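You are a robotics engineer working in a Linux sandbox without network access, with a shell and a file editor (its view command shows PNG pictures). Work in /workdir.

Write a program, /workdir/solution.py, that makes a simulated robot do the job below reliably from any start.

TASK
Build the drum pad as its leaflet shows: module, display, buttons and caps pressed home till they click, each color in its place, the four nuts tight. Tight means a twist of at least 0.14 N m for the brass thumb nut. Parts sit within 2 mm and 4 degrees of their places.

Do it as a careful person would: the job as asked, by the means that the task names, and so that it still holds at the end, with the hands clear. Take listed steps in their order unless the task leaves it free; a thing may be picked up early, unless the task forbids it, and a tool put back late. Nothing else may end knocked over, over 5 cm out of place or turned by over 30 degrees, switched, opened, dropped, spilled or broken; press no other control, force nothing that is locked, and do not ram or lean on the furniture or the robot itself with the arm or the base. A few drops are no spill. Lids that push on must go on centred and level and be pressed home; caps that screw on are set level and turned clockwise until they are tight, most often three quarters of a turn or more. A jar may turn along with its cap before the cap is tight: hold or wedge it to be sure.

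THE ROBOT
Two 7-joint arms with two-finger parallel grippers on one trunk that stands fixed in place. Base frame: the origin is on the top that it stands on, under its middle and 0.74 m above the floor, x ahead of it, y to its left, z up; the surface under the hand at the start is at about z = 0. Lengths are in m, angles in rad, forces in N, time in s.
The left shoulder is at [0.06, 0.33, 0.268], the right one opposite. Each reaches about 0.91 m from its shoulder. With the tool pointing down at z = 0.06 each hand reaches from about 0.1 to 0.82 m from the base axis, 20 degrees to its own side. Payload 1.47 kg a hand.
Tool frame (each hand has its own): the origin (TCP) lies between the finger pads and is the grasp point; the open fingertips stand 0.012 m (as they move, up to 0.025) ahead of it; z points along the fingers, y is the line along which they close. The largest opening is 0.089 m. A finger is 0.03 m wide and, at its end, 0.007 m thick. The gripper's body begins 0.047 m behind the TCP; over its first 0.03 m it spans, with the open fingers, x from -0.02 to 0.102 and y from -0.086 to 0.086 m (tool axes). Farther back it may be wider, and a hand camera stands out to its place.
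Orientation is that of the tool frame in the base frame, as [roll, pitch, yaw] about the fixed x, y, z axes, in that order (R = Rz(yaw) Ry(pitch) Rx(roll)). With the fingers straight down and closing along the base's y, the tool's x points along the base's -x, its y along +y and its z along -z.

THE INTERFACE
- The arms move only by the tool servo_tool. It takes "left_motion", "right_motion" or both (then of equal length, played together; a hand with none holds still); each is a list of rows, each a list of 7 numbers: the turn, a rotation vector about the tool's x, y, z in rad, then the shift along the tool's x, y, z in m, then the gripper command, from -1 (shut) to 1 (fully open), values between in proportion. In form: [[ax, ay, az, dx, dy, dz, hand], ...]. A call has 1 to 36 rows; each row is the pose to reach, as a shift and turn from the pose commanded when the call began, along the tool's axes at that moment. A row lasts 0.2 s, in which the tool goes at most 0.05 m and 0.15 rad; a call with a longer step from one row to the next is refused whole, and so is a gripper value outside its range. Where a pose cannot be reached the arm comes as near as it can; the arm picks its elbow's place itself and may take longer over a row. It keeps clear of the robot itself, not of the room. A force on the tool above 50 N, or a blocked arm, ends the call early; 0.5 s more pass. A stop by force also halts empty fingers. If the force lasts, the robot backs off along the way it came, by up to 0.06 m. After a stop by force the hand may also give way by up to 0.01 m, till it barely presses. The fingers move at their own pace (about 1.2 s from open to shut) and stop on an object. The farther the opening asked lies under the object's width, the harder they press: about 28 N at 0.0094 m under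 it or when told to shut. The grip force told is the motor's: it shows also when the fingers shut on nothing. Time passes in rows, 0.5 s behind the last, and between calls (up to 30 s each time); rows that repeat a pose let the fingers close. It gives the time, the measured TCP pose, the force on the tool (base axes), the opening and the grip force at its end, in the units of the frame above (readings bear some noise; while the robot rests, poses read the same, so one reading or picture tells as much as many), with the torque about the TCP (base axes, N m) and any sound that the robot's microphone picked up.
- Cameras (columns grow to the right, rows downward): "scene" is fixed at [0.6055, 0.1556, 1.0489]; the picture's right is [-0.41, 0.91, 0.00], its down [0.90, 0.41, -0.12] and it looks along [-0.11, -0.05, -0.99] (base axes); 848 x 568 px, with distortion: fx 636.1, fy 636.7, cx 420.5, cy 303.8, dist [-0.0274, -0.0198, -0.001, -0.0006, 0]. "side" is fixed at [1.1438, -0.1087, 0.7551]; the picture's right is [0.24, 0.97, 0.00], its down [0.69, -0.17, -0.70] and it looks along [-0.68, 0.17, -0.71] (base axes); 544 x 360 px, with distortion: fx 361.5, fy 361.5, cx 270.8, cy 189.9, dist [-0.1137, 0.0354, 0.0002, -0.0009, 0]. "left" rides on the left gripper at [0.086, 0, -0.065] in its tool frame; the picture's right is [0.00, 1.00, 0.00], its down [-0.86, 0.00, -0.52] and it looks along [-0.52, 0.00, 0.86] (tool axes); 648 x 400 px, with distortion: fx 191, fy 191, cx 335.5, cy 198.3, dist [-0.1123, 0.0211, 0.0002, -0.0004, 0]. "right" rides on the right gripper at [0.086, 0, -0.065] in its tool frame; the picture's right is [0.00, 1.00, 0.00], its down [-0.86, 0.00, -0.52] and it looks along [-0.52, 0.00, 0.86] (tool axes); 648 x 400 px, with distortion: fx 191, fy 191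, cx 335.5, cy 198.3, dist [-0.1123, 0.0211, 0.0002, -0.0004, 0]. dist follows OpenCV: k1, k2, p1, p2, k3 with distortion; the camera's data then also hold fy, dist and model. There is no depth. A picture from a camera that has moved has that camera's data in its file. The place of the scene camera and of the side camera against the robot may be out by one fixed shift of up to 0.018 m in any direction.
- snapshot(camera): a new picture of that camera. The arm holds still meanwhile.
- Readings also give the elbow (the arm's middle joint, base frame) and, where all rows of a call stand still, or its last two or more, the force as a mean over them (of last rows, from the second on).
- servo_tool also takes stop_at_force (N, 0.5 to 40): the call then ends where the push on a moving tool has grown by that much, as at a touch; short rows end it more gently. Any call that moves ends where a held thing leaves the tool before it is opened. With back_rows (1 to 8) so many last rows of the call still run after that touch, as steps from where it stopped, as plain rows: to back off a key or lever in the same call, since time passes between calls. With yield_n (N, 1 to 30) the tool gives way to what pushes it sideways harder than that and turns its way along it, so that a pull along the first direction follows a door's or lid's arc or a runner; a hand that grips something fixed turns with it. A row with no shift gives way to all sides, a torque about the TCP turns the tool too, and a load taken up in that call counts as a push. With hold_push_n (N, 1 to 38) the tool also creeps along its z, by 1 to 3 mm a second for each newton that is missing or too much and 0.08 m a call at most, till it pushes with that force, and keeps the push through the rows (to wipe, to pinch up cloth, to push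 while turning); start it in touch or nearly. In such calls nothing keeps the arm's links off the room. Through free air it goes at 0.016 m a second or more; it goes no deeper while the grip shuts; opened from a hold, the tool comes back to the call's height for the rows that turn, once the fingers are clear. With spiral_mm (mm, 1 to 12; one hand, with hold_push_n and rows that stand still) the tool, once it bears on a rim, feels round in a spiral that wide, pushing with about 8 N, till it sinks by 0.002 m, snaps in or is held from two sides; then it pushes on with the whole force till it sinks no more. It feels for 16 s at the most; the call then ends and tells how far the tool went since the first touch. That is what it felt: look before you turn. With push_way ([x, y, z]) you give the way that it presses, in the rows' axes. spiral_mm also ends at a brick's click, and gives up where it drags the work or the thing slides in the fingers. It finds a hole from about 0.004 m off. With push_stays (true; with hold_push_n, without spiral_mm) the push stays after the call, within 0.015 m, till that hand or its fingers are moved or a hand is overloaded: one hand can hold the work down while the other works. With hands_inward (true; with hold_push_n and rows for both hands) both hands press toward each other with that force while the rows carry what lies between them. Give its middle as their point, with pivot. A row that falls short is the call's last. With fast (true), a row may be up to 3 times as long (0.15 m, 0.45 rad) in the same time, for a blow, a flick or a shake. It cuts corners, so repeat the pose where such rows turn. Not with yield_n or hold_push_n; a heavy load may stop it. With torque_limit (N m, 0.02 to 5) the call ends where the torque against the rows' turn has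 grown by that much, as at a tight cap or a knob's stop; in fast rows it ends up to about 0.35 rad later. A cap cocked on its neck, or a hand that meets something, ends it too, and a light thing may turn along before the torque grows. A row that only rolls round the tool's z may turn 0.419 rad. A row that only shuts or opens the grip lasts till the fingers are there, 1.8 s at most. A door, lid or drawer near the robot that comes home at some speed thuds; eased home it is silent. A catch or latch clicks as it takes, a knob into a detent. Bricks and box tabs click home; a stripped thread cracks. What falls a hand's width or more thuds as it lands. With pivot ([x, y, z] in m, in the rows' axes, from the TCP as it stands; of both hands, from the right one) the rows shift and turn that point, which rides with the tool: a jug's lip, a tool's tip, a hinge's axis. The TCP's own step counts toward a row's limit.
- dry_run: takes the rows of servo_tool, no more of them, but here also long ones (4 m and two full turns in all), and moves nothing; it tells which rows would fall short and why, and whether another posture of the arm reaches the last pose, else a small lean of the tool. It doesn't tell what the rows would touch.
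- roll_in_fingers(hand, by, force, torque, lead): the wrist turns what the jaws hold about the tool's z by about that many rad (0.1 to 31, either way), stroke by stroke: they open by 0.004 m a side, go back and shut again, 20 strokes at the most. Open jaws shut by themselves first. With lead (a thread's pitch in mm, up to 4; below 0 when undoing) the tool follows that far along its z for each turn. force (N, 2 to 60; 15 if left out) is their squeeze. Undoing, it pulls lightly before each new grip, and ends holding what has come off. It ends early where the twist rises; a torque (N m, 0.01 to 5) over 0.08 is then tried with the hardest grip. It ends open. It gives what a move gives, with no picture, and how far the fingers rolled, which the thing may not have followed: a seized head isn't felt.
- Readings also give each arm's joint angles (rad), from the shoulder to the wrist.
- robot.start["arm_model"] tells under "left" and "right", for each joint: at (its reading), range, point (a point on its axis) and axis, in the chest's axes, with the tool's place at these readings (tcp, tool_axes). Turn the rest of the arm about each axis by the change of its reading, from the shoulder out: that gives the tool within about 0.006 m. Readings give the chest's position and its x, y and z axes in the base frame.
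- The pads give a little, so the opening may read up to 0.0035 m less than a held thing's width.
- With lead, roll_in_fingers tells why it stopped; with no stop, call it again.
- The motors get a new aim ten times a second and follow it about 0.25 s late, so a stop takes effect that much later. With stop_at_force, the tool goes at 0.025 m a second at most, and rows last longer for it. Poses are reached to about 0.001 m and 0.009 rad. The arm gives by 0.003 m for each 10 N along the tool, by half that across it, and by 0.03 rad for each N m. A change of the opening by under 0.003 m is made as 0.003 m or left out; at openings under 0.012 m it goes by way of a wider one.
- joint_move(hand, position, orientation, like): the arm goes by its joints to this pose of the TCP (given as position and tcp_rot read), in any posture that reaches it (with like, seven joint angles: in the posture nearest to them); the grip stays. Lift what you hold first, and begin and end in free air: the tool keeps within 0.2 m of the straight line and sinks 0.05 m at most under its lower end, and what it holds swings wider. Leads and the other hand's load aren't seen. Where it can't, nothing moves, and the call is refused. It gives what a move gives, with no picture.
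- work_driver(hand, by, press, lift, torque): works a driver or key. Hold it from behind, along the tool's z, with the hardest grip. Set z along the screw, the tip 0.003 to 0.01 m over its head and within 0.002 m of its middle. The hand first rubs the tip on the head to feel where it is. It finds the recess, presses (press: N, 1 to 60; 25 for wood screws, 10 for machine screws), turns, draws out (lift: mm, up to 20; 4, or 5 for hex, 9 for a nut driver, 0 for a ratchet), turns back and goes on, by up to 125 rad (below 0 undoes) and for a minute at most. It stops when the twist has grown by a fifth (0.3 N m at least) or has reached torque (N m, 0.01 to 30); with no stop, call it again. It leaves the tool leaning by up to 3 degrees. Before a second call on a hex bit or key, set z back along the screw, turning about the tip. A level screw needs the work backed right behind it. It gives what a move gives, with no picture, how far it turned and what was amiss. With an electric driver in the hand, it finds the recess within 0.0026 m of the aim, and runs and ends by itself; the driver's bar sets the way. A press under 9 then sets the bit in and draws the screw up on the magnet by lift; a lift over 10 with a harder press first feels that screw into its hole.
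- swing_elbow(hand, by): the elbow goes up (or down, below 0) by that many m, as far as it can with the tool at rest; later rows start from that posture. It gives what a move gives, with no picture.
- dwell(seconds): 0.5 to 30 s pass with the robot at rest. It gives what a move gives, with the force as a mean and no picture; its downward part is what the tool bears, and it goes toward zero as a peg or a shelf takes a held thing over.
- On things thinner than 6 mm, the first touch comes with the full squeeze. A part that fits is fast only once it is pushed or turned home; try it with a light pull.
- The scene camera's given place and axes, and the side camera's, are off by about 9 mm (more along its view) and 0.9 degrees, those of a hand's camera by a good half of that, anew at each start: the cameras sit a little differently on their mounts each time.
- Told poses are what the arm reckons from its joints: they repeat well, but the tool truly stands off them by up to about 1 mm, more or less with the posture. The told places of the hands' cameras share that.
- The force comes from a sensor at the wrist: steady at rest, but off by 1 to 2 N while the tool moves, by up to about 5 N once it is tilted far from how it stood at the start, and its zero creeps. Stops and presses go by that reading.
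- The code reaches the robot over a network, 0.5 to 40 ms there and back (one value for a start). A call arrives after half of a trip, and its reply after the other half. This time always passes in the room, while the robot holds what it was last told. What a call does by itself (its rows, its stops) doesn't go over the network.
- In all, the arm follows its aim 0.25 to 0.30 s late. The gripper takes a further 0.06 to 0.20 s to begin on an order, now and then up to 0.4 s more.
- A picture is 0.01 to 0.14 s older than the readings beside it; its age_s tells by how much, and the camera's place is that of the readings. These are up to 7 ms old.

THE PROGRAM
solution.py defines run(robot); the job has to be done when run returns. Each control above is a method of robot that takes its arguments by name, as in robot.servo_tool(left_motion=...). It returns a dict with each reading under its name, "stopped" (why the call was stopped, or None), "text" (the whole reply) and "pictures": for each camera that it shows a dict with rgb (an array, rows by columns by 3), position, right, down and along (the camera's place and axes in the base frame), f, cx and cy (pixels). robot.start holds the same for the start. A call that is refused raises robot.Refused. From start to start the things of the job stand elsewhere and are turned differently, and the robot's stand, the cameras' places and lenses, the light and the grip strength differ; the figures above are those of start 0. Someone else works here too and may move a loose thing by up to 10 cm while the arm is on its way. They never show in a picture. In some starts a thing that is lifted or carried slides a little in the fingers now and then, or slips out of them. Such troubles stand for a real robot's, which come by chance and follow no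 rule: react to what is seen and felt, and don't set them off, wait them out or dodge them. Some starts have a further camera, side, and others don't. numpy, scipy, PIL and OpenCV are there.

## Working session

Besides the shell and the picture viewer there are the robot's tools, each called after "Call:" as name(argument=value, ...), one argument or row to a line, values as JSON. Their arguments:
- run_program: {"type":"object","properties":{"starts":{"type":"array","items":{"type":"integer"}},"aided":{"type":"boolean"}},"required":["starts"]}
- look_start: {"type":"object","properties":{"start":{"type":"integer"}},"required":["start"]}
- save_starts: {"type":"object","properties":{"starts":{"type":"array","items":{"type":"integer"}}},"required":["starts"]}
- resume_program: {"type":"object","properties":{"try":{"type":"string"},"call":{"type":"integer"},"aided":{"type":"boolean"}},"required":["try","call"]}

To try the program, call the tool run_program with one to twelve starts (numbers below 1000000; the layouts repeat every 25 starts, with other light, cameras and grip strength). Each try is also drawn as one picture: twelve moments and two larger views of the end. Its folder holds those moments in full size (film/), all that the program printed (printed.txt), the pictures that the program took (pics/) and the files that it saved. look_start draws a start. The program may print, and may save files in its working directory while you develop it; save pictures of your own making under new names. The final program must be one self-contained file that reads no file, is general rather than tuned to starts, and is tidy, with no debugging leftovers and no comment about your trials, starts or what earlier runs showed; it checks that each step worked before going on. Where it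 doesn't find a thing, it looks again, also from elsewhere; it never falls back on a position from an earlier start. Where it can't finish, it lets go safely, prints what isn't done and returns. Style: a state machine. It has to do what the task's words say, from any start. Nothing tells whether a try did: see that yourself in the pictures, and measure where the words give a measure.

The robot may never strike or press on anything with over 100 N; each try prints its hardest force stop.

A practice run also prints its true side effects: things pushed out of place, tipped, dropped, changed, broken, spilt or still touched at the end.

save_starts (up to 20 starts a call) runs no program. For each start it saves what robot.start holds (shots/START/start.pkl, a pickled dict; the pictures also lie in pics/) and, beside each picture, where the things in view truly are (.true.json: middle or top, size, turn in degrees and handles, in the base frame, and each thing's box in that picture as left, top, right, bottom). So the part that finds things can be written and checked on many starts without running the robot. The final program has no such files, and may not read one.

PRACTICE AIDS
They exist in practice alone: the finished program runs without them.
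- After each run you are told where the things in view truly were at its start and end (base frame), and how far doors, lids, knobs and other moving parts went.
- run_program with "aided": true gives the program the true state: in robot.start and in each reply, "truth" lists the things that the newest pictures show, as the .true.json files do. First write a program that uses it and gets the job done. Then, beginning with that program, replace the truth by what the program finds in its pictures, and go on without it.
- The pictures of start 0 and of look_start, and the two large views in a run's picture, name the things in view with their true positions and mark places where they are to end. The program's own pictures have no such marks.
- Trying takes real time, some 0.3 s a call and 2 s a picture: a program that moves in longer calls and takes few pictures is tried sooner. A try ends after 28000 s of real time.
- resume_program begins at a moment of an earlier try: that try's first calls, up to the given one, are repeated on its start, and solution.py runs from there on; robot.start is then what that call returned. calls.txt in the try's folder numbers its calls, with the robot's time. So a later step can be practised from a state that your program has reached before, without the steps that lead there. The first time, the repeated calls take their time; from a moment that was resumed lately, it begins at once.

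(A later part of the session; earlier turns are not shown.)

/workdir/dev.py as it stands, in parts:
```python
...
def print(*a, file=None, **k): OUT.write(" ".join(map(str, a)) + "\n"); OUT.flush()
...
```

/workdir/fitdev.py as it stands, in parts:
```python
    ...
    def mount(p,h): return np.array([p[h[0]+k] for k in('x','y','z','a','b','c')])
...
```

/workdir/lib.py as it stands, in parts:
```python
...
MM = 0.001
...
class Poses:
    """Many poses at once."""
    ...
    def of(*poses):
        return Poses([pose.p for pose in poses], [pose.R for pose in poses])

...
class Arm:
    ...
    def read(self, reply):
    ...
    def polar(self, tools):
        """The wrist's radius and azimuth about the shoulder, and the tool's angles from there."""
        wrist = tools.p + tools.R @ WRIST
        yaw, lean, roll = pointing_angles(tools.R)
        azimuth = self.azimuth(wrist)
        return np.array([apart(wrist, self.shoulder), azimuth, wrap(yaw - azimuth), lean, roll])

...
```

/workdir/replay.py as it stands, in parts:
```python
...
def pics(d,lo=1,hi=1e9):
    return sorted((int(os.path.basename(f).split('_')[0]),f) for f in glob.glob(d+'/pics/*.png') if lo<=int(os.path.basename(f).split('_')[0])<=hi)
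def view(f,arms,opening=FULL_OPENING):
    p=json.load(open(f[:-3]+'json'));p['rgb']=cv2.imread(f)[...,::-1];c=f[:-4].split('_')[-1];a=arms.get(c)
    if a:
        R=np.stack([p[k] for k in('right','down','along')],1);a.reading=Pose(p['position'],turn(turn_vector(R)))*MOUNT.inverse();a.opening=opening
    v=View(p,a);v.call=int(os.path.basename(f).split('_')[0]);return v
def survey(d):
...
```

View /workdir/v/a.png

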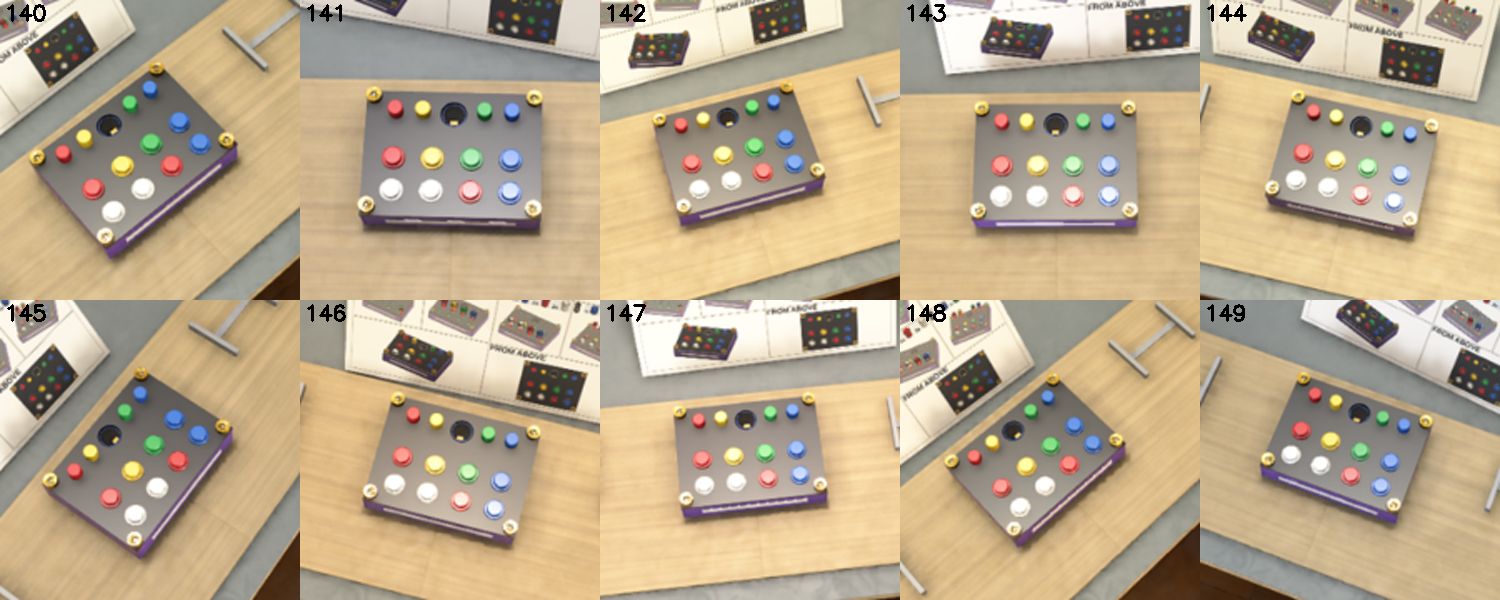

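Call:
run_program(
  starts=[150,151,152,153,159,162,175,177,178,187],
)

```text
start 150: the program ran to its end; ended at 1748 s after 1106 calls; force stops 0; side effects: none; picture: runs/044_start150/film.png
truly, at the start (base frame, m): encoder board middle [0.193, 0.158, 0.045], turned 135.0 degrees; face plate middle [0.619, -0.244, 0.025], turned 135.0 degrees; controller module middle [0.569, 0.014, 0.016], turned -129.0 degrees; round display middle [0.578, -0.081, 0.019], turned -94.0 degrees; brass thumb nut middle [0.575, 0.089, 0.016], turned 166.0 degrees; brass thumb nut middle [0.673, -0.136, 0.016], turned 174.0 degrees; brass thumb nut middle [0.722, -0.038, 0.009], turned 141.0 degrees; brass thumb nut middle [0.351, 0.115, 0.016], turned 29.0 degrees; arcade button middle [0.294, 0.271, 0.023], turned 53.0 degrees; arcade button middle [0.34, 0.346, 0.018], turned 27.0 degrees; arcade button middle [0.223, 0.315, 0.028], turned 135.0 degrees; arcade button middle [0.376, 0.277, 0.023], turned 177.0 degrees; arcade button middle [0.269, 0.361, 0.028], turned 135.0 degrees; arcade button middle [0.415, 0.185, 0.023], turned -24.0 degrees; arcade button middle [0.336, 0.17, 0.023], turned -62.0 degrees; arcade button middle [0.478, 0.154, 0.023], turned -94.0 degrees
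truly, at the end (base frame, m): encoder board middle [0.42, -0.017, 0.045], turned 135.0 degrees; face plate middle [0.42, -0.016, 0.051], turned 135.0 degrees; controller module middle [0.445, -0.068, 0.033], turned 134.0 degrees; round display middle [0.383, -0.053, 0.041], turned 134.0 degrees; brass thumb nut middle [0.401, 0.105, 0.059], turned 156.0 degrees; brass thumb nut middle [0.542, -0.037, 0.059], turned 167.0 degrees; brass thumb nut middle [0.44, -0.138, 0.059], turned 73.0 degrees; brass thumb nut middle [0.299, 0.003, 0.059], turned -72.0 degrees; arcade button middle [0.439, 0.036, 0.045], turned 43.0 degrees; arcade button middle [0.443, -0.028, 0.045], turned -125.0 degrees; arcade button middle [0.409, 0.006, 0.045], turned 86.0 degrees; arcade button middle [0.405, 0.07, 0.045], turned 36.0 degrees; arcade button middle [0.506, -0.032, 0.045], turned 68.0 degrees; arcade button middle [0.473, 0.002, 0.045], turned 98.0 degrees; arcade button middle [0.477, -0.062, 0.045], turned -79.0 degrees; arcade button middle [0.375, 0.04, 0.045], turned 32.0 degrees
Setback with the red button at (-72, -8): it left the fingers.
Setback with the white button at (-24, -50): it left the fingers.
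All done.

start 151: the program ran to its end; ended at 1308 s after 893 calls; force stops 0; side effects: none; picture: runs/044_start151/film.png
truly, at the start (base frame, m): encoder board middle [0.448, 0.275, 0.045], turned 90.0 degrees; face plate middle [0.465, -0.31, 0.025], turned 90.0 degrees; controller module middle [0.592, -0.224, 0.016], turned 166.0 degrees; round display middle [0.653, 0.244, 0.019], turned 85.0 degrees; brass thumb nut middle [0.564, -0.149, 0.016], turned -66.0 degrees; brass thumb nut middle [0.597, -0.03, 0.016], turned -107.0 degrees; brass thumb nut middle [0.616, 0.046, 0.016], turned -165.0 degrees; brass thumb nut middle [0.607, -0.087, 0.016], turned -76.0 degrees; arcade button middle [0.685, 0.043, 0.018], turned 24.0 degrees; arcade button middle [0.645, 0.305, 0.028], turned 90.0 degrees; arcade button middle [0.58, 0.365, 0.028], turned 90.0 degrees; arcade button middle [0.573, 0.23, 0.022], turned -174.0 degrees; arcade button middle [0.635, 0.359, 0.023], turned 132.0 degrees; arcade button middle [0.58, 0.305, 0.028], turned 90.0 degrees; arcade button middle [0.69, -0.014, 0.017], turned 18.0 degrees; arcade button middle [0.502, 0.157, 0.023], turned 88.0 degrees
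truly, at the end (base frame, m): encoder board middle [0.485, -0.011, 0.045], turned 90.0 degrees; face plate middle [0.485, -0.011, 0.051], turned 90.0 degrees; controller module middle [0.465, -0.065, 0.033], turned 90.0 degrees; round display middle [0.433, -0.011, 0.041], turned 89.0 degrees; brass thumb nut middle [0.413, -0.111, 0.059], turned -60.0 degrees; brass thumb nut middle [0.413, 0.089, 0.059], turned -91.0 degrees; brass thumb nut middle [0.557, 0.089, 0.059], turned 163.0 degrees; brass thumb nut middle [0.557, -0.111, 0.059], turned -79.0 degrees; arcade button middle [0.493, -0.083, 0.045], turned 29.0 degrees; arcade button middle [0.493, -0.035, 0.045], turned 45.0 degrees; arcade button middle [0.493, 0.013, 0.045], turned 45.0 degrees; arcade button middle [0.535, 0.061, 0.045], turned 19.0 degrees; arcade button middle [0.535, -0.035, 0.045], turned 54.0 degrees; arcade button middle [0.535, -0.083, 0.045], turned 45.0 degrees; arcade button middle [0.535, 0.013, 0.045], turned -84.0 degrees; arcade button middle [0.493, 0.061, 0.045], turned -37.0 degrees
All done.

start 152: the program ran to its end; ended at 1744 s after 1134 calls; force stops 0; side effects: none; picture: runs/044_start152/film.png
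truly, at the start (base frame, m): encoder board middle [0.193, 0.087, 0.045], turned 135.0 degrees; face plate middle [0.619, -0.315, 0.025], turned 135.0 degrees; controller module middle [0.528, -0.209, 0.016], turned -133.0 degrees; round display middle [0.663, -0.045, 0.015], turned 73.0 degrees; brass thumb nut middle [0.65, -0.144, 0.016], turned 130.0 degrees; brass thumb nut middle [0.612, -0.103, 0.016], turned -19.0 degrees; brass thumb nut middle [0.454, 0.065, 0.016], turned -151.0 degrees; brass thumb nut middle [0.484, 0.167, 0.007], turned -117.0 degrees; arcade button middle [0.315, 0.107, 0.022], turned 84.0 degrees; arcade button middle [0.311, 0.247, 0.028], turned 135.0 degrees; arcade button middle [0.223, 0.244, 0.028], turned 135.0 degrees; arcade button middle [0.603, -0.013, 0.022], turned 70.0 degrees; arcade button middle [0.269, 0.29, 0.028], turned 135.0 degrees; arcade button middle [0.286, 0.201, 0.023], turned 24.0 degrees; arcade button middle [0.34, 0.046, 0.022], turned -78.0 degrees; arcade button middle [0.372, 0.183, 0.023], turned 179.0 degrees
truly, at the end (base frame, m): encoder board middle [0.424, -0.086, 0.045], turned 135.0 degrees; face plate middle [0.424, -0.086, 0.051], turned 135.0 degrees; controller module middle [0.449, -0.138, 0.033], turned 135.0 degrees; round display middle [0.387, -0.123, 0.041], turned 134.0 degrees; brass thumb nut middle [0.403, 0.036, 0.059], turned 148.0 degrees; brass thumb nut middle [0.546, -0.105, 0.059], turned -56.0 degrees; brass thumb nut middle [0.302, -0.067, 0.059], turned -160.0 degrees; brass thumb nut middle [0.444, -0.208, 0.059], turned 86.0 degrees; arcade button middle [0.481, -0.131, 0.045], turned -20.0 degrees; arcade button middle [0.447, -0.097, 0.045], turned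 105.0 degrees; arcade button middle [0.413, -0.064, 0.045], turned 75.0 degrees; arcade button middle [0.409, 0.0, 0.045], turned 83.0 degrees; arcade button middle [0.511, -0.102, 0.045], turned 50.0 degrees; arcade button middle [0.477, -0.068, 0.045], turned -144.0 degrees; arcade button middle [0.443, -0.034, 0.045], turned -48.0 degrees; arcade button middle [0.379, -0.03, 0.045], turned -19.0 degrees
Setback with the plate: it left the fingers.
Setback with the brass nut at (-100, -72): it left the fingers.
Setback with the white button at (-24, -50): it left the fingers.
Setback with the white button at (-24, -50): it left the fingers.
Setback with the yellow cap at (-38, 52): the right arm was stopped on its way.
Setback with the yellow cap at (-38, 52): the right arm was stopped on its way.
Setback with the yellow cap at (-38, 52): the right arm was stopped on its way.
Setback with the yellow cap at (-38, 52): the right arm was stopped on its way.
Setback with the yellow cap at (-38, 52): the right arm was stopped on its way.
Setback with the yellow cap at (-38, 52): the right arm was stopped on its way.
Setback with the yellow cap at (-38, 52): the right arm was stopped on its way.
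Setback with the yellow cap at (-38, 52): the right arm was stopped on its way.
Setback with the yellow cap at (-38, 52): the right arm was stopped on its way.
Setback with the yellow cap at (-38, 52): the right arm was stopped on its way.
Setback with the yellow cap at (-38, 52): the right arm was stopped on its way.
Not done: the yellow cap at (-38, 52), the green cap at (38, 52), the blue cap at (72, 52).

start 153: the program ran to its end; ended at 1169 s after 808 calls; force stops 0; side effects: none; picture: runs/044_start153/film.png
truly, at the start (base frame, m): encoder board middle [0.448, 0.225, 0.045], turned 90.0 degrees; face plate middle [0.465, -0.36, 0.025], turned 90.0 degrees; controller module middle [0.672, -0.261, 0.016], turned -107.0 degrees; round display middle [0.589, -0.249, 0.019], turned -13.0 degrees; brass thumb nut middle [0.594, -0.025, 0.016], turned -1.0 degrees; brass thumb nut middle [0.649, 0.128, 0.016], turned 170.0 degrees; brass thumb nut middle [0.59, -0.327, 0.016], turned -117.0 degrees; brass thumb nut middle [0.671, 0.037, 0.016], turned -74.0 degrees; arcade button middle [0.589, 0.159, 0.022], turned -115.0 degrees; arcade button middle [0.649, 0.27, 0.022], turned 67.0 degrees; arcade button middle [0.58, 0.315, 0.028], turned 90.0 degrees; arcade button middle [0.558, 0.108, 0.023], turned -16.0 degrees; arcade button middle [0.645, 0.315, 0.028], turned 90.0 degrees; arcade button middle [0.58, 0.255, 0.028], turned 90.0 degrees; arcade button middle [0.489, 0.083, 0.023], turned 109.0 degrees; arcade button middle [0.599, 0.043, 0.023], turned 160.0 degrees
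truly, at the end (base frame, m): encoder board middle [0.488, -0.059, 0.045], turned 89.0 degrees; face plate middle [0.489, -0.058, 0.051], turned 90.0 degrees; controller module middle [0.468, -0.112, 0.033], turned 89.0 degrees; round display middle [0.436, -0.058, 0.041], turned 89.0 degrees; brass thumb nut middle [0.417, 0.042, 0.059], turned -52.0 degrees; brass thumb nut middle [0.415, -0.158, 0.059], turned 99.0 degrees; brass thumb nut middle [0.559, -0.159, 0.059], turned -126.0 degrees; brass thumb nut middle [0.561, 0.041, 0.059], turned -98.0 degrees; arcade button middle [0.496, -0.13, 0.045], turned 39.0 degrees; arcade button middle [0.496, -0.082, 0.045], turned 59.0 degrees; arcade button middle [0.497, -0.034, 0.045], turned 45.0 degrees; arcade button middle [0.539, 0.014, 0.045], turned 37.0 degrees; arcade button middle [0.538, -0.082, 0.045], turned 60.0 degrees; arcade button middle [0.538, -0.13, 0.045], turned 60.0 degrees; arcade button middle [0.539, -0.034, 0.045], turned 45.0 degrees; arcade button middle [0.497, 0.014, 0.045], turned -10.0 degrees
All done.

start 159: the program ran to its end; ended at 1406 s after 904 calls; force stops 0; side effects: none; picture: runs/044_start159/film.png
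truly, at the start (base frame, m): encoder board middle [0.193, 0.158, 0.045], turned 135.0 degrees; face plate middle [0.619, -0.244, 0.025], turned 135.0 degrees; controller module middle [0.664, -0.019, 0.016], turned -138.0 degrees; round display middle [0.435, 0.196, 0.019], turned -59.0 degrees; brass thumb nut middle [0.657, -0.107, 0.016], turned 8.0 degrees; brass thumb nut middle [0.721, -0.073, 0.016], turned 46.0 degrees; brass thumb nut middle [0.517, 0.112, 0.016], turned 135.0 degrees; brass thumb nut middle [0.322, 0.089, 0.016], turned -149.0 degrees; arcade button middle [0.308, 0.23, 0.028], turned 135.0 degrees; arcade button middle [0.337, 0.371, 0.013], turned 60.0 degrees; arcade button middle [0.223, 0.315, 0.028], turned 135.0 degrees; arcade button middle [0.346, 0.12, 0.023], turned -76.0 degrees; arcade button middle [0.289, 0.365, 0.022], turned -23.0 degrees; arcade button middle [0.378, 0.253, 0.023], turned -18.0 degrees; arcade button middle [0.339, 0.183, 0.023], turned -41.0 degrees; arcade button middle [0.388, 0.157, 0.023], turned -10.0 degrees
truly, at the end (base frame, m): encoder board middle [0.422, -0.018, 0.045], turned 134.0 degrees; face plate middle [0.422, -0.018, 0.051], turned 134.0 degrees; controller module middle [0.446, -0.07, 0.034], turned 134.0 degrees; round display middle [0.385, -0.054, 0.041], turned 134.0 degrees; brass thumb nut middle [0.404, 0.103, 0.059], turned 8.0 degrees; brass thumb nut middle [0.3, 0.003, 0.059], turned -28.0 degrees; brass thumb nut middle [0.44, -0.14, 0.059], turned 94.0 degrees; brass thumb nut middle [0.543, -0.04, 0.059], turned 166.0 degrees; arcade button middle [0.478, -0.065, 0.045], turned 119.0 degrees; arcade button middle [0.445, -0.03, 0.045], turned -13.0 degrees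; arcade button middle [0.412, 0.004, 0.045], turned 70.0 degrees; arcade button middle [0.408, 0.068, 0.045], turned -73.0 degrees; arcade button middle [0.509, -0.035, 0.045], turned 33.0 degrees; arcade button middle [0.475, -0.001, 0.045], turned 1.0 degrees; arcade button middle [0.442, 0.034, 0.045], turned 34.0 degrees; arcade button middle [0.378, 0.039, 0.045], turned -100.0 degrees
All done.

start 162: the program ran to its end; ended at 1766 s after 1145 calls; force stops 0; side effects: none; picture: runs/044_start162/film.png
truly, at the start (base frame, m): encoder board middle [0.193, 0.087, 0.045], turned 135.0 degrees; face plate middle [0.619, -0.314, 0.025], turned 135.0 degrees; controller module middle [0.672, -0.052, 0.012], turned 146.0 degrees; round display middle [0.463, 0.108, 0.019], turned 95.0 degrees; brass thumb nut middle [0.646, -0.157, 0.016], turned 157.0 degrees; brass thumb nut middle [0.615, -0.115, 0.016], turned -134.0 degrees; brass thumb nut middle [0.543, 0.07, 0.01], turned -180.0 degrees; brass thumb nut middle [0.521, -0.034, 0.016], turned 96.0 degrees; arcade button middle [0.497, 0.002, 0.022], turned -16.0 degrees; arcade button middle [0.365, 0.227, 0.023], turned 52.0 degrees; arcade button middle [0.238, 0.288, 0.023], turned 136.0 degrees; arcade button middle [0.291, 0.135, 0.023], turned -56.0 degrees; arcade button middle [0.308, 0.314, 0.017], turned 42.0 degrees; arcade button middle [0.33, 0.052, 0.023], turned 180.0 degrees; arcade button middle [0.438, 0.175, 0.018], turned 60.0 degrees; arcade button middle [0.586, -0.026, 0.023], turned -107.0 degrees
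truly, at the end (base frame, m): encoder board middle [0.421, -0.086, 0.045], turned 134.0 degrees; face plate middle [0.421, -0.086, 0.051], turned 134.0 degrees; controller module middle [0.445, -0.138, 0.032], turned 134.0 degrees; round display middle [0.384, -0.123, 0.041], turned 135.0 degrees; brass thumb nut middle [0.542, -0.108, 0.059], turned 129.0 degrees; brass thumb nut middle [0.3, -0.065, 0.06], turned -118.0 degrees; brass thumb nut middle [0.439, -0.208, 0.059], turned -33.0 degrees; brass thumb nut middle [0.403, 0.035, 0.059], turned 69.0 degrees; arcade button middle [0.44, -0.034, 0.045], turned 27.0 degrees; arcade button middle [0.444, -0.097, 0.045], turned 11.0 degrees; arcade button middle [0.41, -0.063, 0.045], turned 42.0 degrees; arcade button middle [0.407, 0.001, 0.045], turned -32.0 degrees; arcade button middle [0.474, -0.068, 0.045], turned -14.0 degrees; arcade button middle [0.507, -0.102, 0.045], turned 26.0 degrees; arcade button middle [0.477, -0.132, 0.045], turned -4.0 degrees; arcade button middle [0.377, -0.028, 0.045], turned 68.0 degrees
All done.

start 175: the program ran to its end; ended at 1572 s after 1023 calls; force stops 0; side effects: none; picture: runs/044_start175/film.png
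truly, at the start (base frame, m): encoder board middle [0.193, 0.158, 0.045], turned 135.0 degrees; face plate middle [0.619, -0.244, 0.025], turned 135.0 degrees; controller module middle [0.569, 0.014, 0.016], turned -129.0 degrees; round display middle [0.578, -0.081, 0.019], turned -94.0 degrees; brass thumb nut middle [0.575, 0.09, 0.016], turned 166.0 degrees; brass thumb nut middle [0.673, -0.135, 0.016], turned 174.0 degrees; brass thumb nut middle [0.722, -0.038, 0.009], turned 141.0 degrees; brass thumb nut middle [0.351, 0.115, 0.016], turned 29.0 degrees; arcade button middle [0.294, 0.271, 0.023], turned 53.0 degrees; arcade button middle [0.34, 0.346, 0.018], turned 27.0 degrees; arcade button middle [0.223, 0.315, 0.028], turned 135.0 degrees; arcade button middle [0.376, 0.277, 0.023], turned 177.0 degrees; arcade button middle [0.269, 0.361, 0.028], turned 135.0 degrees; arcade button middle [0.415, 0.186, 0.023], turned -24.0 degrees; arcade button middle [0.336, 0.17, 0.023], turned -62.0 degrees; arcade button middle [0.478, 0.154, 0.023], turned -94.0 degrees
truly, at the end (base frame, m): encoder board middle [0.42, -0.017, 0.045], turned 135.0 degrees; face plate middle [0.42, -0.017, 0.051], turned 135.0 degrees; controller module middle [0.445, -0.069, 0.033], turned 135.0 degrees; round display middle [0.383, -0.054, 0.041], turned 135.0 degrees; brass thumb nut middle [0.299, 0.002, 0.059], turned 151.0 degrees; brass thumb nut middle [0.401, 0.104, 0.059], turned -162.0 degrees; brass thumb nut middle [0.44, -0.139, 0.059], turned 22.0 degrees; brass thumb nut middle [0.542, -0.038, 0.059], turned -103.0 degrees; arcade button middle [0.477, -0.063, 0.045], turned 71.0 degrees; arcade button middle [0.443, -0.029, 0.045], turned 51.0 degrees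; arcade button middle [0.409, 0.005, 0.045], turned 69.0 degrees; arcade button middle [0.375, 0.039, 0.045], turned 30.0 degrees; arcade button middle [0.507, -0.033, 0.045], turned 85.0 degrees; arcade button middle [0.473, 0.001, 0.045], turned -109.0 degrees; arcade button middle [0.439, 0.035, 0.045], turned -134.0 degrees; arcade button middle [0.405, 0.069, 0.045], turned 35.0 degrees
Setback with the brass nut at (-100, 72): something lies where it was to be put.
All done.

start 177: the program ran to its end; ended at 1979 s after 1275 calls; force stops 0; side effects: none; picture: runs/044_start177/film.png
truly, at the start (base frame, m): encoder board middle [0.193, 0.087, 0.045], turned 135.0 degrees; face plate middle [0.619, -0.314, 0.025], turned 135.0 degrees; controller module middle [0.528, -0.209, 0.016], turned -133.0 degrees; round display middle [0.663, -0.045, 0.015], turned 73.0 degrees; brass thumb nut middle [0.65, -0.143, 0.016], turned 131.0 degrees; brass thumb nut middle [0.612, -0.103, 0.016], turned -19.0 degrees; brass thumb nut middle [0.454, 0.065, 0.016], turned -151.0 degrees; brass thumb nut middle [0.484, 0.168, 0.007], turned -117.0 degrees; arcade button middle [0.315, 0.107, 0.022], turned 84.0 degrees; arcade button middle [0.311, 0.248, 0.028], turned 135.0 degrees; arcade button middle [0.223, 0.244, 0.028], turned 135.0 degrees; arcade button middle [0.603, -0.013, 0.022], turned 70.0 degrees; arcade button middle [0.269, 0.29, 0.028], turned 135.0 degrees; arcade button middle [0.286, 0.201, 0.023], turned 24.0 degrees; arcade button middle [0.34, 0.046, 0.022], turned -78.0 degrees; arcade button middle [0.372, 0.183, 0.023], turned 179.0 degrees
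truly, at the end (base frame, m): encoder board middle [0.42, -0.085, 0.045], turned 134.0 degrees; face plate middle [0.42, -0.085, 0.051], turned 135.0 degrees; controller module middle [0.444, -0.137, 0.033], turned 134.0 degrees; round display middle [0.383, -0.122, 0.041], turned 136.0 degrees; brass thumb nut middle [0.401, 0.036, 0.059], turned 131.0 degrees; brass thumb nut middle [0.542, -0.106, 0.059], turned -61.0 degrees; brass thumb nut middle [0.299, -0.065, 0.059], turned -172.0 degrees; brass thumb nut middle [0.439, -0.207, 0.059], turned 82.0 degrees; arcade button middle [0.476, -0.13, 0.045], turned -145.0 degrees; arcade button middle [0.442, -0.096, 0.045], turned 105.0 degrees; arcade button middle [0.409, -0.062, 0.045], turned 75.0 degrees; arcade button middle [0.375, -0.028, 0.045], turned 83.0 degrees; arcade button middle [0.506, -0.101, 0.045], turned 78.0 degrees; arcade button middle [0.472, -0.067, 0.045], turned -49.0 degrees; arcade button middle [0.439, -0.033, 0.045], turned -23.0 degrees; arcade button middle [0.405, 0.002, 0.045], turned 12.0 degrees
Setback with the red button at (-72, -8): it left the fingers.
Setback with the red cap at (-72, 52): it left the fingers.
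All done.

start 178: the program ran to its end; ended at 1259 s after 830 calls; force stops 0; side effects: none; picture: runs/044_start178/film.png
truly, at the start (base frame, m): encoder board middle [0.448, 0.225, 0.045], turned 90.0 degrees; face plate middle [0.465, -0.36, 0.025], turned 90.0 degrees; controller module middle [0.672, -0.261, 0.016], turned -107.0 degrees; round display middle [0.589, -0.249, 0.019], turned -13.0 degrees; brass thumb nut middle [0.594, -0.025, 0.016], turned -1.0 degrees; brass thumb nut middle [0.649, 0.128, 0.016], turned 170.0 degrees; brass thumb nut middle [0.59, -0.327, 0.016], turned -117.0 degrees; brass thumb nut middle [0.671, 0.037, 0.016], turned -74.0 degrees; arcade button middle [0.589, 0.159, 0.022], turned -115.0 degrees; arcade button middle [0.649, 0.27, 0.022], turned 67.0 degrees; arcade button middle [0.58, 0.315, 0.028], turned 90.0 degrees; arcade button middle [0.558, 0.108, 0.023], turned -16.0 degrees; arcade button middle [0.645, 0.315, 0.028], turned 90.0 degrees; arcade button middle [0.58, 0.255, 0.028], turned 90.0 degrees; arcade button middle [0.489, 0.083, 0.023], turned 109.0 degrees; arcade button middle [0.599, 0.043, 0.023], turned 160.0 degrees
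truly, at the end (base frame, m): encoder board middle [0.486, -0.059, 0.045], turned 89.0 degrees; face plate middle [0.487, -0.058, 0.051], turned 89.0 degrees; controller module middle [0.466, -0.112, 0.033], turned 88.0 degrees; round display middle [0.434, -0.057, 0.041], turned 89.0 degrees; brass thumb nut middle [0.56, 0.04, 0.059], turned 1.0 degrees; brass thumb nut middle [0.412, -0.157, 0.059], turned 102.0 degrees; brass thumb nut middle [0.556, -0.16, 0.059], turned -118.0 degrees; brass thumb nut middle [0.416, 0.043, 0.059], turned -115.0 degrees; arcade button middle [0.493, -0.13, 0.045], turned 40.0 degrees; arcade button middle [0.494, -0.082, 0.045], turned 55.0 degrees; arcade button middle [0.495, -0.034, 0.045], turned 44.0 degrees; arcade button middle [0.496, 0.014, 0.045], turned 28.0 degrees; arcade button middle [0.535, -0.131, 0.045], turned 59.0 degrees; arcade button middle [0.536, -0.083, 0.045], turned 59.0 degrees; arcade button middle [0.537, -0.035, 0.045], turned 30.0 degrees; arcade button middle [0.538, 0.013, 0.045], turned 7.0 degrees
All done.

start 187: the program ran to its end; ended at 1778 s after 1138 calls; force stops 0; side effects: none; picture: runs/044_start187/film.png
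truly, at the start (base frame, m): encoder board middle [0.193, 0.087, 0.045], turned 135.0 degrees; face plate middle [0.619, -0.314, 0.025], turned 135.0 degrees; controller module middle [0.672, -0.052, 0.012], turned 146.0 degrees; round display middle [0.463, 0.108, 0.019], turned 95.0 degrees; brass thumb nut middle [0.646, -0.157, 0.016], turned 157.0 degrees; brass thumb nut middle [0.615, -0.115, 0.016], turned -134.0 degrees; brass thumb nut middle [0.543, 0.07, 0.01], turned -180.0 degrees; brass thumb nut middle [0.521, -0.034, 0.016], turned 96.0 degrees; arcade button middle [0.497, 0.002, 0.022], turned -16.0 degrees; arcade button middle [0.365, 0.227, 0.023], turned 52.0 degrees; arcade button middle [0.238, 0.288, 0.023], turned 136.0 degrees; arcade button middle [0.291, 0.135, 0.023], turned -56.0 degrees; arcade button middle [0.308, 0.314, 0.017], turned 42.0 degrees; arcade button middle [0.33, 0.052, 0.023], turned 180.0 degrees; arcade button middle [0.438, 0.175, 0.018], turned 60.0 degrees; arcade button middle [0.586, -0.026, 0.023], turned -107.0 degrees
truly, at the end (base frame, m): encoder board middle [0.421, -0.087, 0.045], turned 136.0 degrees; face plate middle [0.42, -0.086, 0.051], turned 136.0 degrees; controller module middle [0.446, -0.138, 0.032], turned 135.0 degrees; round display middle [0.384, -0.124, 0.041], turned 136.0 degrees; brass thumb nut middle [0.542, -0.106, 0.059], turned 133.0 degrees; brass thumb nut middle [0.298, -0.068, 0.059], turned -135.0 degrees; brass thumb nut middle [0.441, -0.208, 0.059], turned -96.0 degrees; brass thumb nut middle [0.399, 0.035, 0.059], turned 68.0 degrees; arcade button middle [0.438, -0.034, 0.045], turned 29.0 degrees; arcade button middle [0.443, -0.098, 0.045], turned 49.0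 degrees; arcade button middle [0.409, -0.064, 0.045], turned 45.0 degrees; arcade button middle [0.404, 0.0, 0.045], turned -32.0 degrees; arcade button middle [0.472, -0.067, 0.045], turned -22.0 degrees; arcade button middle [0.507, -0.101, 0.045], turned 24.0 degrees; arcade button middle [0.477, -0.131, 0.045], turned 16.0 degrees; arcade button middle [0.374, -0.03, 0.045], turned 99.0 degrees
Setback with the yellow button at (-24, -8): the fingers didn't close on it as they should.
All done.
```

```bash
cd /workdir; tail -150 runs/044_start152/calls.txt | awk '{printf "%s:%s:%s ", $1,$2,substr($4,1,4)} END{print ""}'; ls runs/044_start152/pics | grep png | tail -20 | tr '\n' ' '; cat replay.py
```

```text
985:1539.4:serv 986:1540.1:serv 987:1540.1:snap 988:1542.4:serv 989:1542.4:snap 990:1549.7:serv 991:1553.0:serv 992:1554.1:serv 993:1556.0:serv 994:1557.1:join 995:1558.1:join 996:1559.4:serv 997:1560.5:join 998:1561.4:join 999:1562.9:serv 1000:1565.2:serv 1001:1566.0:serv 1002:1567.3:serv 1003:1568.4:serv 1004:1569.4:serv 1005:1572.9:serv 1006:1575.3:serv 1007:1575.3:snap 1008:1577.3:serv 1009:1577.3:snap 1010:1579.3:serv 1011:1581.8:serv 1012:1583.2:serv 1013:1585.9:serv 1014:1585.9:snap 1015:1586.8:serv 1016:1588.3:serv 1017:1589.0:serv 1018:1592.1:serv 1019:1592.8:serv 1020:1593.5:serv 1021:1594.3:serv 1022:1595.0:serv 1023:1595.7:serv 1024:1596.7:serv 1025:1597.6:serv 1026:1602.6:serv 1027:1605.7:serv 1028:1606.6:serv 1029:1606.6:snap 1030:1608.5:serv 1031:1609.7:join 1032:1610.8:join 1033:1612.3:serv 1034:1612.3:snap 1035:1618.0:serv 1036:1620.8:serv 1037:1622.1:serv 1038:1624.7:serv 1039:1627.0:serv 1040:1627.7:serv 1041:1629.2:serv 1042:1630.3:serv 1043:1631.3:serv 1044:1634.9:serv 1045:1637.2:serv 1046:1637.2:snap 1047:1638.7:serv 1048:1639.8:join 1049:1641.2:serv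 1050:1641.2:snap 1051:1642.8:serv 1052:1645.5:serv 1053:1646.6:serv 1054:1649.4:serv 1055:1649.4:snap 1056:1650.2:serv 1057:1651.2:serv 1058:1651.9:serv 1059:1652.6:serv 1060:1653.3:serv 1061:1654.5:serv 1062:1655.3:serv 1063:1656.0:serv 1064:1656.7:serv 1065:1657.5:serv 1066:1658.2:serv 1067:1658.9:serv 1068:1659.6:serv 1069:1660.8:serv 1070:1661.7:serv 1071:1667.3:serv 1072:1667.3:snap 1073:1668.3:serv 1074:1669.5:join 1075:1670.3:join 1076:1671.9:serv 1077:1673.6:serv 1078:1675.9:join 1079:1677.2:join 1080:1678.8:join 1081:1679.5:serv 1082:1680.5:serv 1083:1680.5:snap 1084:1684.9:serv 1085:1687.6:serv 1086:1688.8:serv 1087:1689.9:serv 1088:1690.7:serv 1089:1691.6:serv 1090:1692.3:serv 1091:1693.2:serv 1092:1694.1:serv 1093:1694.9:serv 1094:1696.5:serv 1095:1698.1:serv 1096:1699.0:serv 1097:1699.8:serv 1098:1701.5:serv 1099:1702.5:serv 1100:1703.2:serv 1101:1705.1:serv 1102:1706.0:serv 1103:1706.7:serv 1104:1708.3:serv 1105:1709.2:serv 1106:1710.0:serv 1107:1711.6:serv 1108:1712.6:serv 1109:1713.3:serv 1110:1715.1:serv 1111:1716.0:serv 1112:1716.7:serv 1113:1718.4:serv 1114:1719.3:serv 1115:1720.0:serv 1116:1721.7:serv 1117:1722.6:serv 1118:1723.3:serv 1119:1725.0:serv 1120:1725.9:serv 1121:1726.6:serv 1122:1728.3:serv 1123:1729.2:serv 1124:1729.9:serv 1125:1733.1:serv 1126:1734.2:serv 1127:1735.1:serv 1128:1736.4:serv 1129:1737.2:serv 1130:1737.9:serv 1131:1738.7:serv 1132:1739.4:serv 1133:1740.2:serv 1134:1744.4:join 
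919_right.png 921_right.png 936_right.png 938_right.png 948_scene.png 950_right.png 952_right.png 954_right.png 958_right.png 960_right.png 962_right.png 965_left.png 967_left.png 969_left.png 971_left.png 973_left.png 975_left.png 978_right.png 982_right.png 988_right.png # replay of a plain (unrecorded) try from its pics/
import sys,pickle,json,glob,os,numpy as np,cv2
exec(open('lib.py').read())
import rec
np.set_printoptions(suppress=True,linewidth=200)
class Rb: start=pickle.load(open('shots/0/start.pkl','rb'))
def pics(d,lo=1,hi=1e9):
    return sorted((int(os.path.basename(f).split('_')[0]),f) for f in glob.glob(d+'/pics/*.png') if lo<=int(os.path.basename(f).split('_')[0])<=hi)
def view(f,arms,opening=FULL_OPENING):
    p=json.load(open(f[:-3]+'json'));p['rgb']=cv2.imread(f)[...,::-1];c=f[:-4].split('_')[-1];a=arms.get(c)
    if a:
        R=np.stack([p[k] for k in('right','down','along')],1);a.reading=Pose(p['position'],turn(turn_vector(R)))*MOUNT.inverse();a.opening=opening
    v=View(p,a);v.call=int(os.path.basename(f).split('_')[0]);return v
def survey(d):
    arms={s:Arm(Rb,s) for s in('right','left')};L=pics(d)[:15];V=[view(f,arms) for _,f in L];scene=V[0]
    rough,panels=search_kit(scene),{}
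    for arm,name in zip(arms.values(),('plate','board')):
        W=[v for v in V if v.arm is arm];rough[name]=right_way_round(name,W[:2],rough[name])
        found,misfit=calibrate(arm,W,[name]*2+[None]*3+['case']*2,rough)
        off=panels.setdefault('case',found['case']).p-found['case'].p;arm.bias,panels[name]=arm.bias+off,found[name].shifted(off)
    align_scene(scene,rough,panels);b=Bench(panels,search_leaflet(scene,panels['case']))
    return arms,b,V
def crop(v,p,half=28,scale=5,layer=None):
    im=v.rgb if layer is None else np.dstack([layer]*3)
    x,y=v.project(p);return cv2.resize(cv2.getRectSubPix(im.astype(np.uint8),(2*half,2*half),(float(x),float(y))),None,fx=scale,fy=scale,interpolation=cv2.INTER_CUBIC)[...,::-1]
def cached(s):
    d,A,P,Lf,told=pickle.load(open('cal/%d.pkl'%s,'rb'));arms={k:Arm(Rb,k) for k in A}
    for k,(m,bias) in A.items():arms[k].mount,arms[k].bias=Pose(*m),bias
    V=[view(f,arms) for _,f in pics(d)[:15]];V[0].told=Pose(*told)
    return d,arms,Bench({k:Pose(*p) for k,p in P.items()},Pose(*Lf)),V
```

View /workdir/runs/044_start152/film.png

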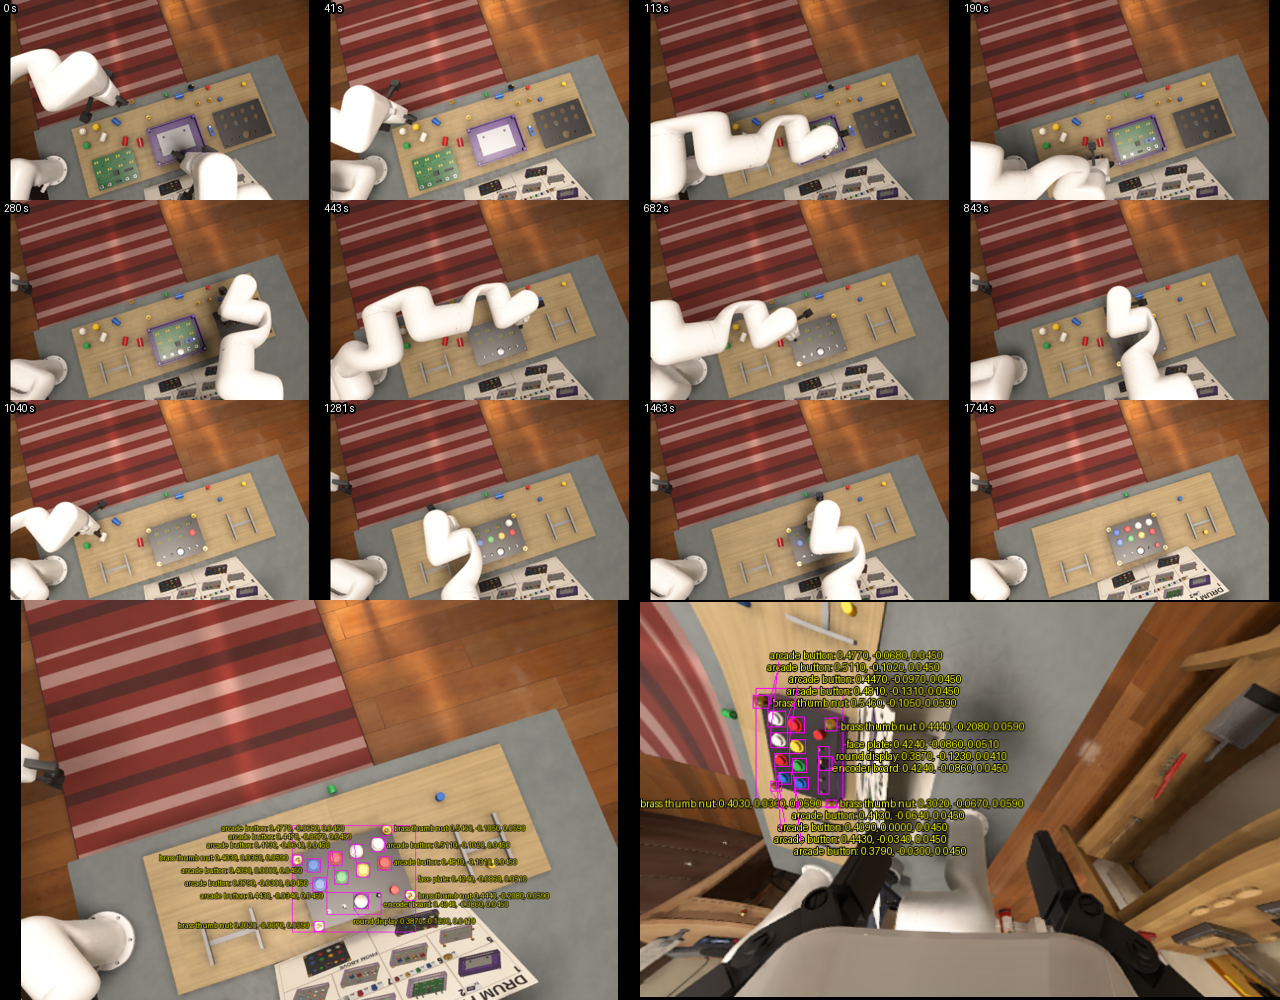

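```bash
cd /workdir && grep -ho "'stopped': '[^']*'" runs/0[23]*/out.txt runs/04*/out.txt | sed 's/[0-9.]\+/N/g' | sort | uniq -c | sort -rn | head; cat e2.py; cat > t149.py <<'E'
exec(open("replay.py").read())
d='runs/044_start152';arms,b,V=survey(d)
pickle.dump((d,{k:((a.mount.p,a.mount.R),a.bias) for k,a in arms.items()},{k:(p.p,p.R) for k,p in b.panels.items()},(b.leaflet.p,b.leaflet.R),(V[0].told.p,V[0].told.R)),open('cal/152.pkl','wb'))
for n,f in pics(d,1050):
    v=view(f,arms);a=arms['right'];print(n,f[-9:],(a.reading.p/MM).round(),(np.array(a.polar(Poses.of(a.reading)))[:,0]*[1,57.3,57.3,57.3,57.3]).round(2))
E
OMP_NUM_THREADS=1 python3 t149.py
```

```text
   1145 'stopped': 'stopped in row N: F was asked; the commanded '
    678 'stopped': 'stopped in row N: F was asked; the commanded p'
    234 'stopped': 'stopped in row N: the torque grew by the amount asked; the commanded pose is now the me'
    120 'stopped': 'stopped in row N: F was asked; the commanded'
     93 'stopped': 'stopped in row N: the torque grew by the amount asked; the commanded pose is now the mea'
     39 'stopped': 'stopped in row N: the torque grew by the amount asked; the commanded pose is now the m'
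     16 'stopped': 'stopped in row N: the held thing left the tool; the commanded pose is now the measured '
      9 'stopped': 'stopped in row N: the held thing left the tool; the commanded pose is now the measured o'
      4 'stopped': 'stopped in row N: the held thing left the tool; the commanded pose is now the measured'
      2 'stopped': 'stopped in row N: the force on the tool passed its limit at N N (the readings are from'
RESUME='/workdir/runs/036_start223/st/71_search.pkl'
STOP=lambda job,name: job.robot.clock>1300 or job.step.kind=='display'
1067 right.png [ 605. -135.  105.] [  0.58  19.78 -68.84   0.17   0.12]
1069 right.png [ 597. -125.  117.] [ 0.57 20.81 29.3   0.09  0.13]
1074 right.png [406.  -3. 138.] [ 0.48 43.43 31.37  0.02  0.03]
1089 _left.png [406.  -3. 138.] [ 0.48 43.43 31.37  0.02  0.03]
1094 _left.png [406.  -3. 138.] [ 0.48 43.43 31.37  0.02  0.03]
1107 right.png [ 602. -179.  105.] [ 0.56 15.65 -9.58  0.   -0.2 ]
1111 right.png [ 582. -182.   92.] [ 0.54 15.92 82.98 -0.16  0.06]
1116 right.png [ 435. -176.  112.] [ 0.41 22.46 82.51 -0.07 -0.03]
1133 right.png [ 689. -207.   68.] [  0.53  19.88 -43.47  34.97   0.16]
1144 right.png [ 775. -248.   89.] [  0.53  13.76 -26.16  55.3    0.03]
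```

```bash
cd /workdir; cat > solution.py <<'E'
import pickle
def run(robot):
    s=dict(robot.start);s.pop('pictures',None);s.pop('truth',None)
    pickle.dump(s,open('state.pkl','wb'))
    print(s['text'][:1800])
E
```

```text
(no output)
```

Call:
resume_program(
  try="044_start152",
  call=1095,
  aided=true,
)

```text
start 152: the program ran to its end; ended at 1698 s after 0 calls; force stops 0; side effects: pad knob1 is still touched; pad leaflet is still touched; pad leaflet does not stay where it was left; picture: runs/045_start152/film.png
truly, at the start (base frame, m): encoder board middle [0.193, 0.087, 0.045], turned 135.0 degrees; face plate middle [0.619, -0.315, 0.025], turned 135.0 degrees; controller module middle [0.528, -0.209, 0.016], turned -133.0 degrees; round display middle [0.663, -0.045, 0.015], turned 73.0 degrees; brass thumb nut middle [0.65, -0.144, 0.016], turned 130.0 degrees; brass thumb nut middle [0.612, -0.103, 0.016], turned -19.0 degrees; brass thumb nut middle [0.454, 0.065, 0.016], turned -151.0 degrees; brass thumb nut middle [0.484, 0.167, 0.007], turned -117.0 degrees; arcade button middle [0.315, 0.107, 0.022], turned 84.0 degrees; arcade button middle [0.311, 0.247, 0.028], turned 135.0 degrees; arcade button middle [0.223, 0.244, 0.028], turned 135.0 degrees; arcade button middle [0.603, -0.013, 0.022], turned 70.0 degrees; arcade button middle [0.269, 0.29, 0.028], turned 135.0 degrees; arcade button middle [0.286, 0.201, 0.023], turned 24.0 degrees; arcade button middle [0.34, 0.046, 0.022], turned -78.0 degrees; arcade button middle [0.372, 0.183, 0.023], turned 179.0 degrees
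truly, at the end (base frame, m): encoder board middle [0.424, -0.087, 0.045], turned 135.0 degrees; face plate middle [0.424, -0.087, 0.051], turned 135.0 degrees; controller module middle [0.448, -0.138, 0.033], turned 135.0 degrees; round display middle [0.387, -0.124, 0.041], turned 134.0 degrees; brass thumb nut middle [0.403, 0.035, 0.059], turned 148.0 degrees; brass thumb nut middle [0.545, -0.106, 0.059], turned -57.0 degrees; brass thumb nut middle [0.302, -0.067, 0.059], turned -160.0 degrees; brass thumb nut middle [0.444, -0.208, 0.059], turned 85.0 degrees; arcade button middle [0.481, -0.132, 0.045], turned -20.0 degrees; arcade button middle [0.447, -0.098, 0.045], turned 105.0 degrees; arcade button middle [0.413, -0.064, 0.045], turned 75.0 degrees; arcade button middle [0.408, 0.0, 0.045], turned 83.0 degrees; arcade button middle [0.51, -0.102, 0.045], turned 50.0 degrees; arcade button middle [0.476, -0.068, 0.045], turned -145.0 degrees; arcade button middle [0.442, -0.034, 0.045], turned -49.0 degrees; arcade button middle [0.379, -0.03, 0.045], turned -19.0 degrees
clock: 1698.1
left_position: [0.3043, 0.4443, 0.3596]
left_tcp_rot: [3.14, -0.004, 0.436]
left_ft_force: [-0.5, 0.4, -0.6]
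left_ft_torque: [-0.04, -0.08, 0.03]
left_gripper_width: 0.0888
left_finger_force: 0.1
left_joint angles: [0.325, -0.824, -0.449, 2.246, -0.325, 1.66, 0.414]
left_elbow: [-0.1059, 0.41, 0.5022]
right_position: [0.6514, -0.3109, 0.1177]
right_tcp_rot: [-3.103, -0.942, -0.88]
right_ft_force: [1.6, 0.3, 0.6]
right_ft_torque: [0.02, 0.16, -0.19]
right_gripper_width: 0.0187
right_finger_force: 28.6
right_joint angles: [1.449, 1.349, -1.314, 2.087, 0.937, 0.363, 0.696]
right_elbow: [0.1461, -0.0499, 0.3201]
right joints allow a turn about the tool's z of: [2.443, -5.236]
the right upper arm leant on something, up to 71 N
chest position: [0.0, 0.0, 0.2679]
chest axes: [[1.0, 0.0, 0.0002], [0.0, 1.0, -0.0001], [-0.0002, 0.0001, 1.0]]
hardest press of base, trunk or arm so far: 124 N
stops so far: 2
stopped in row 1 (right hand): the arm was blocked (upper arm on something outside); the commanded pose is now the measured one
```

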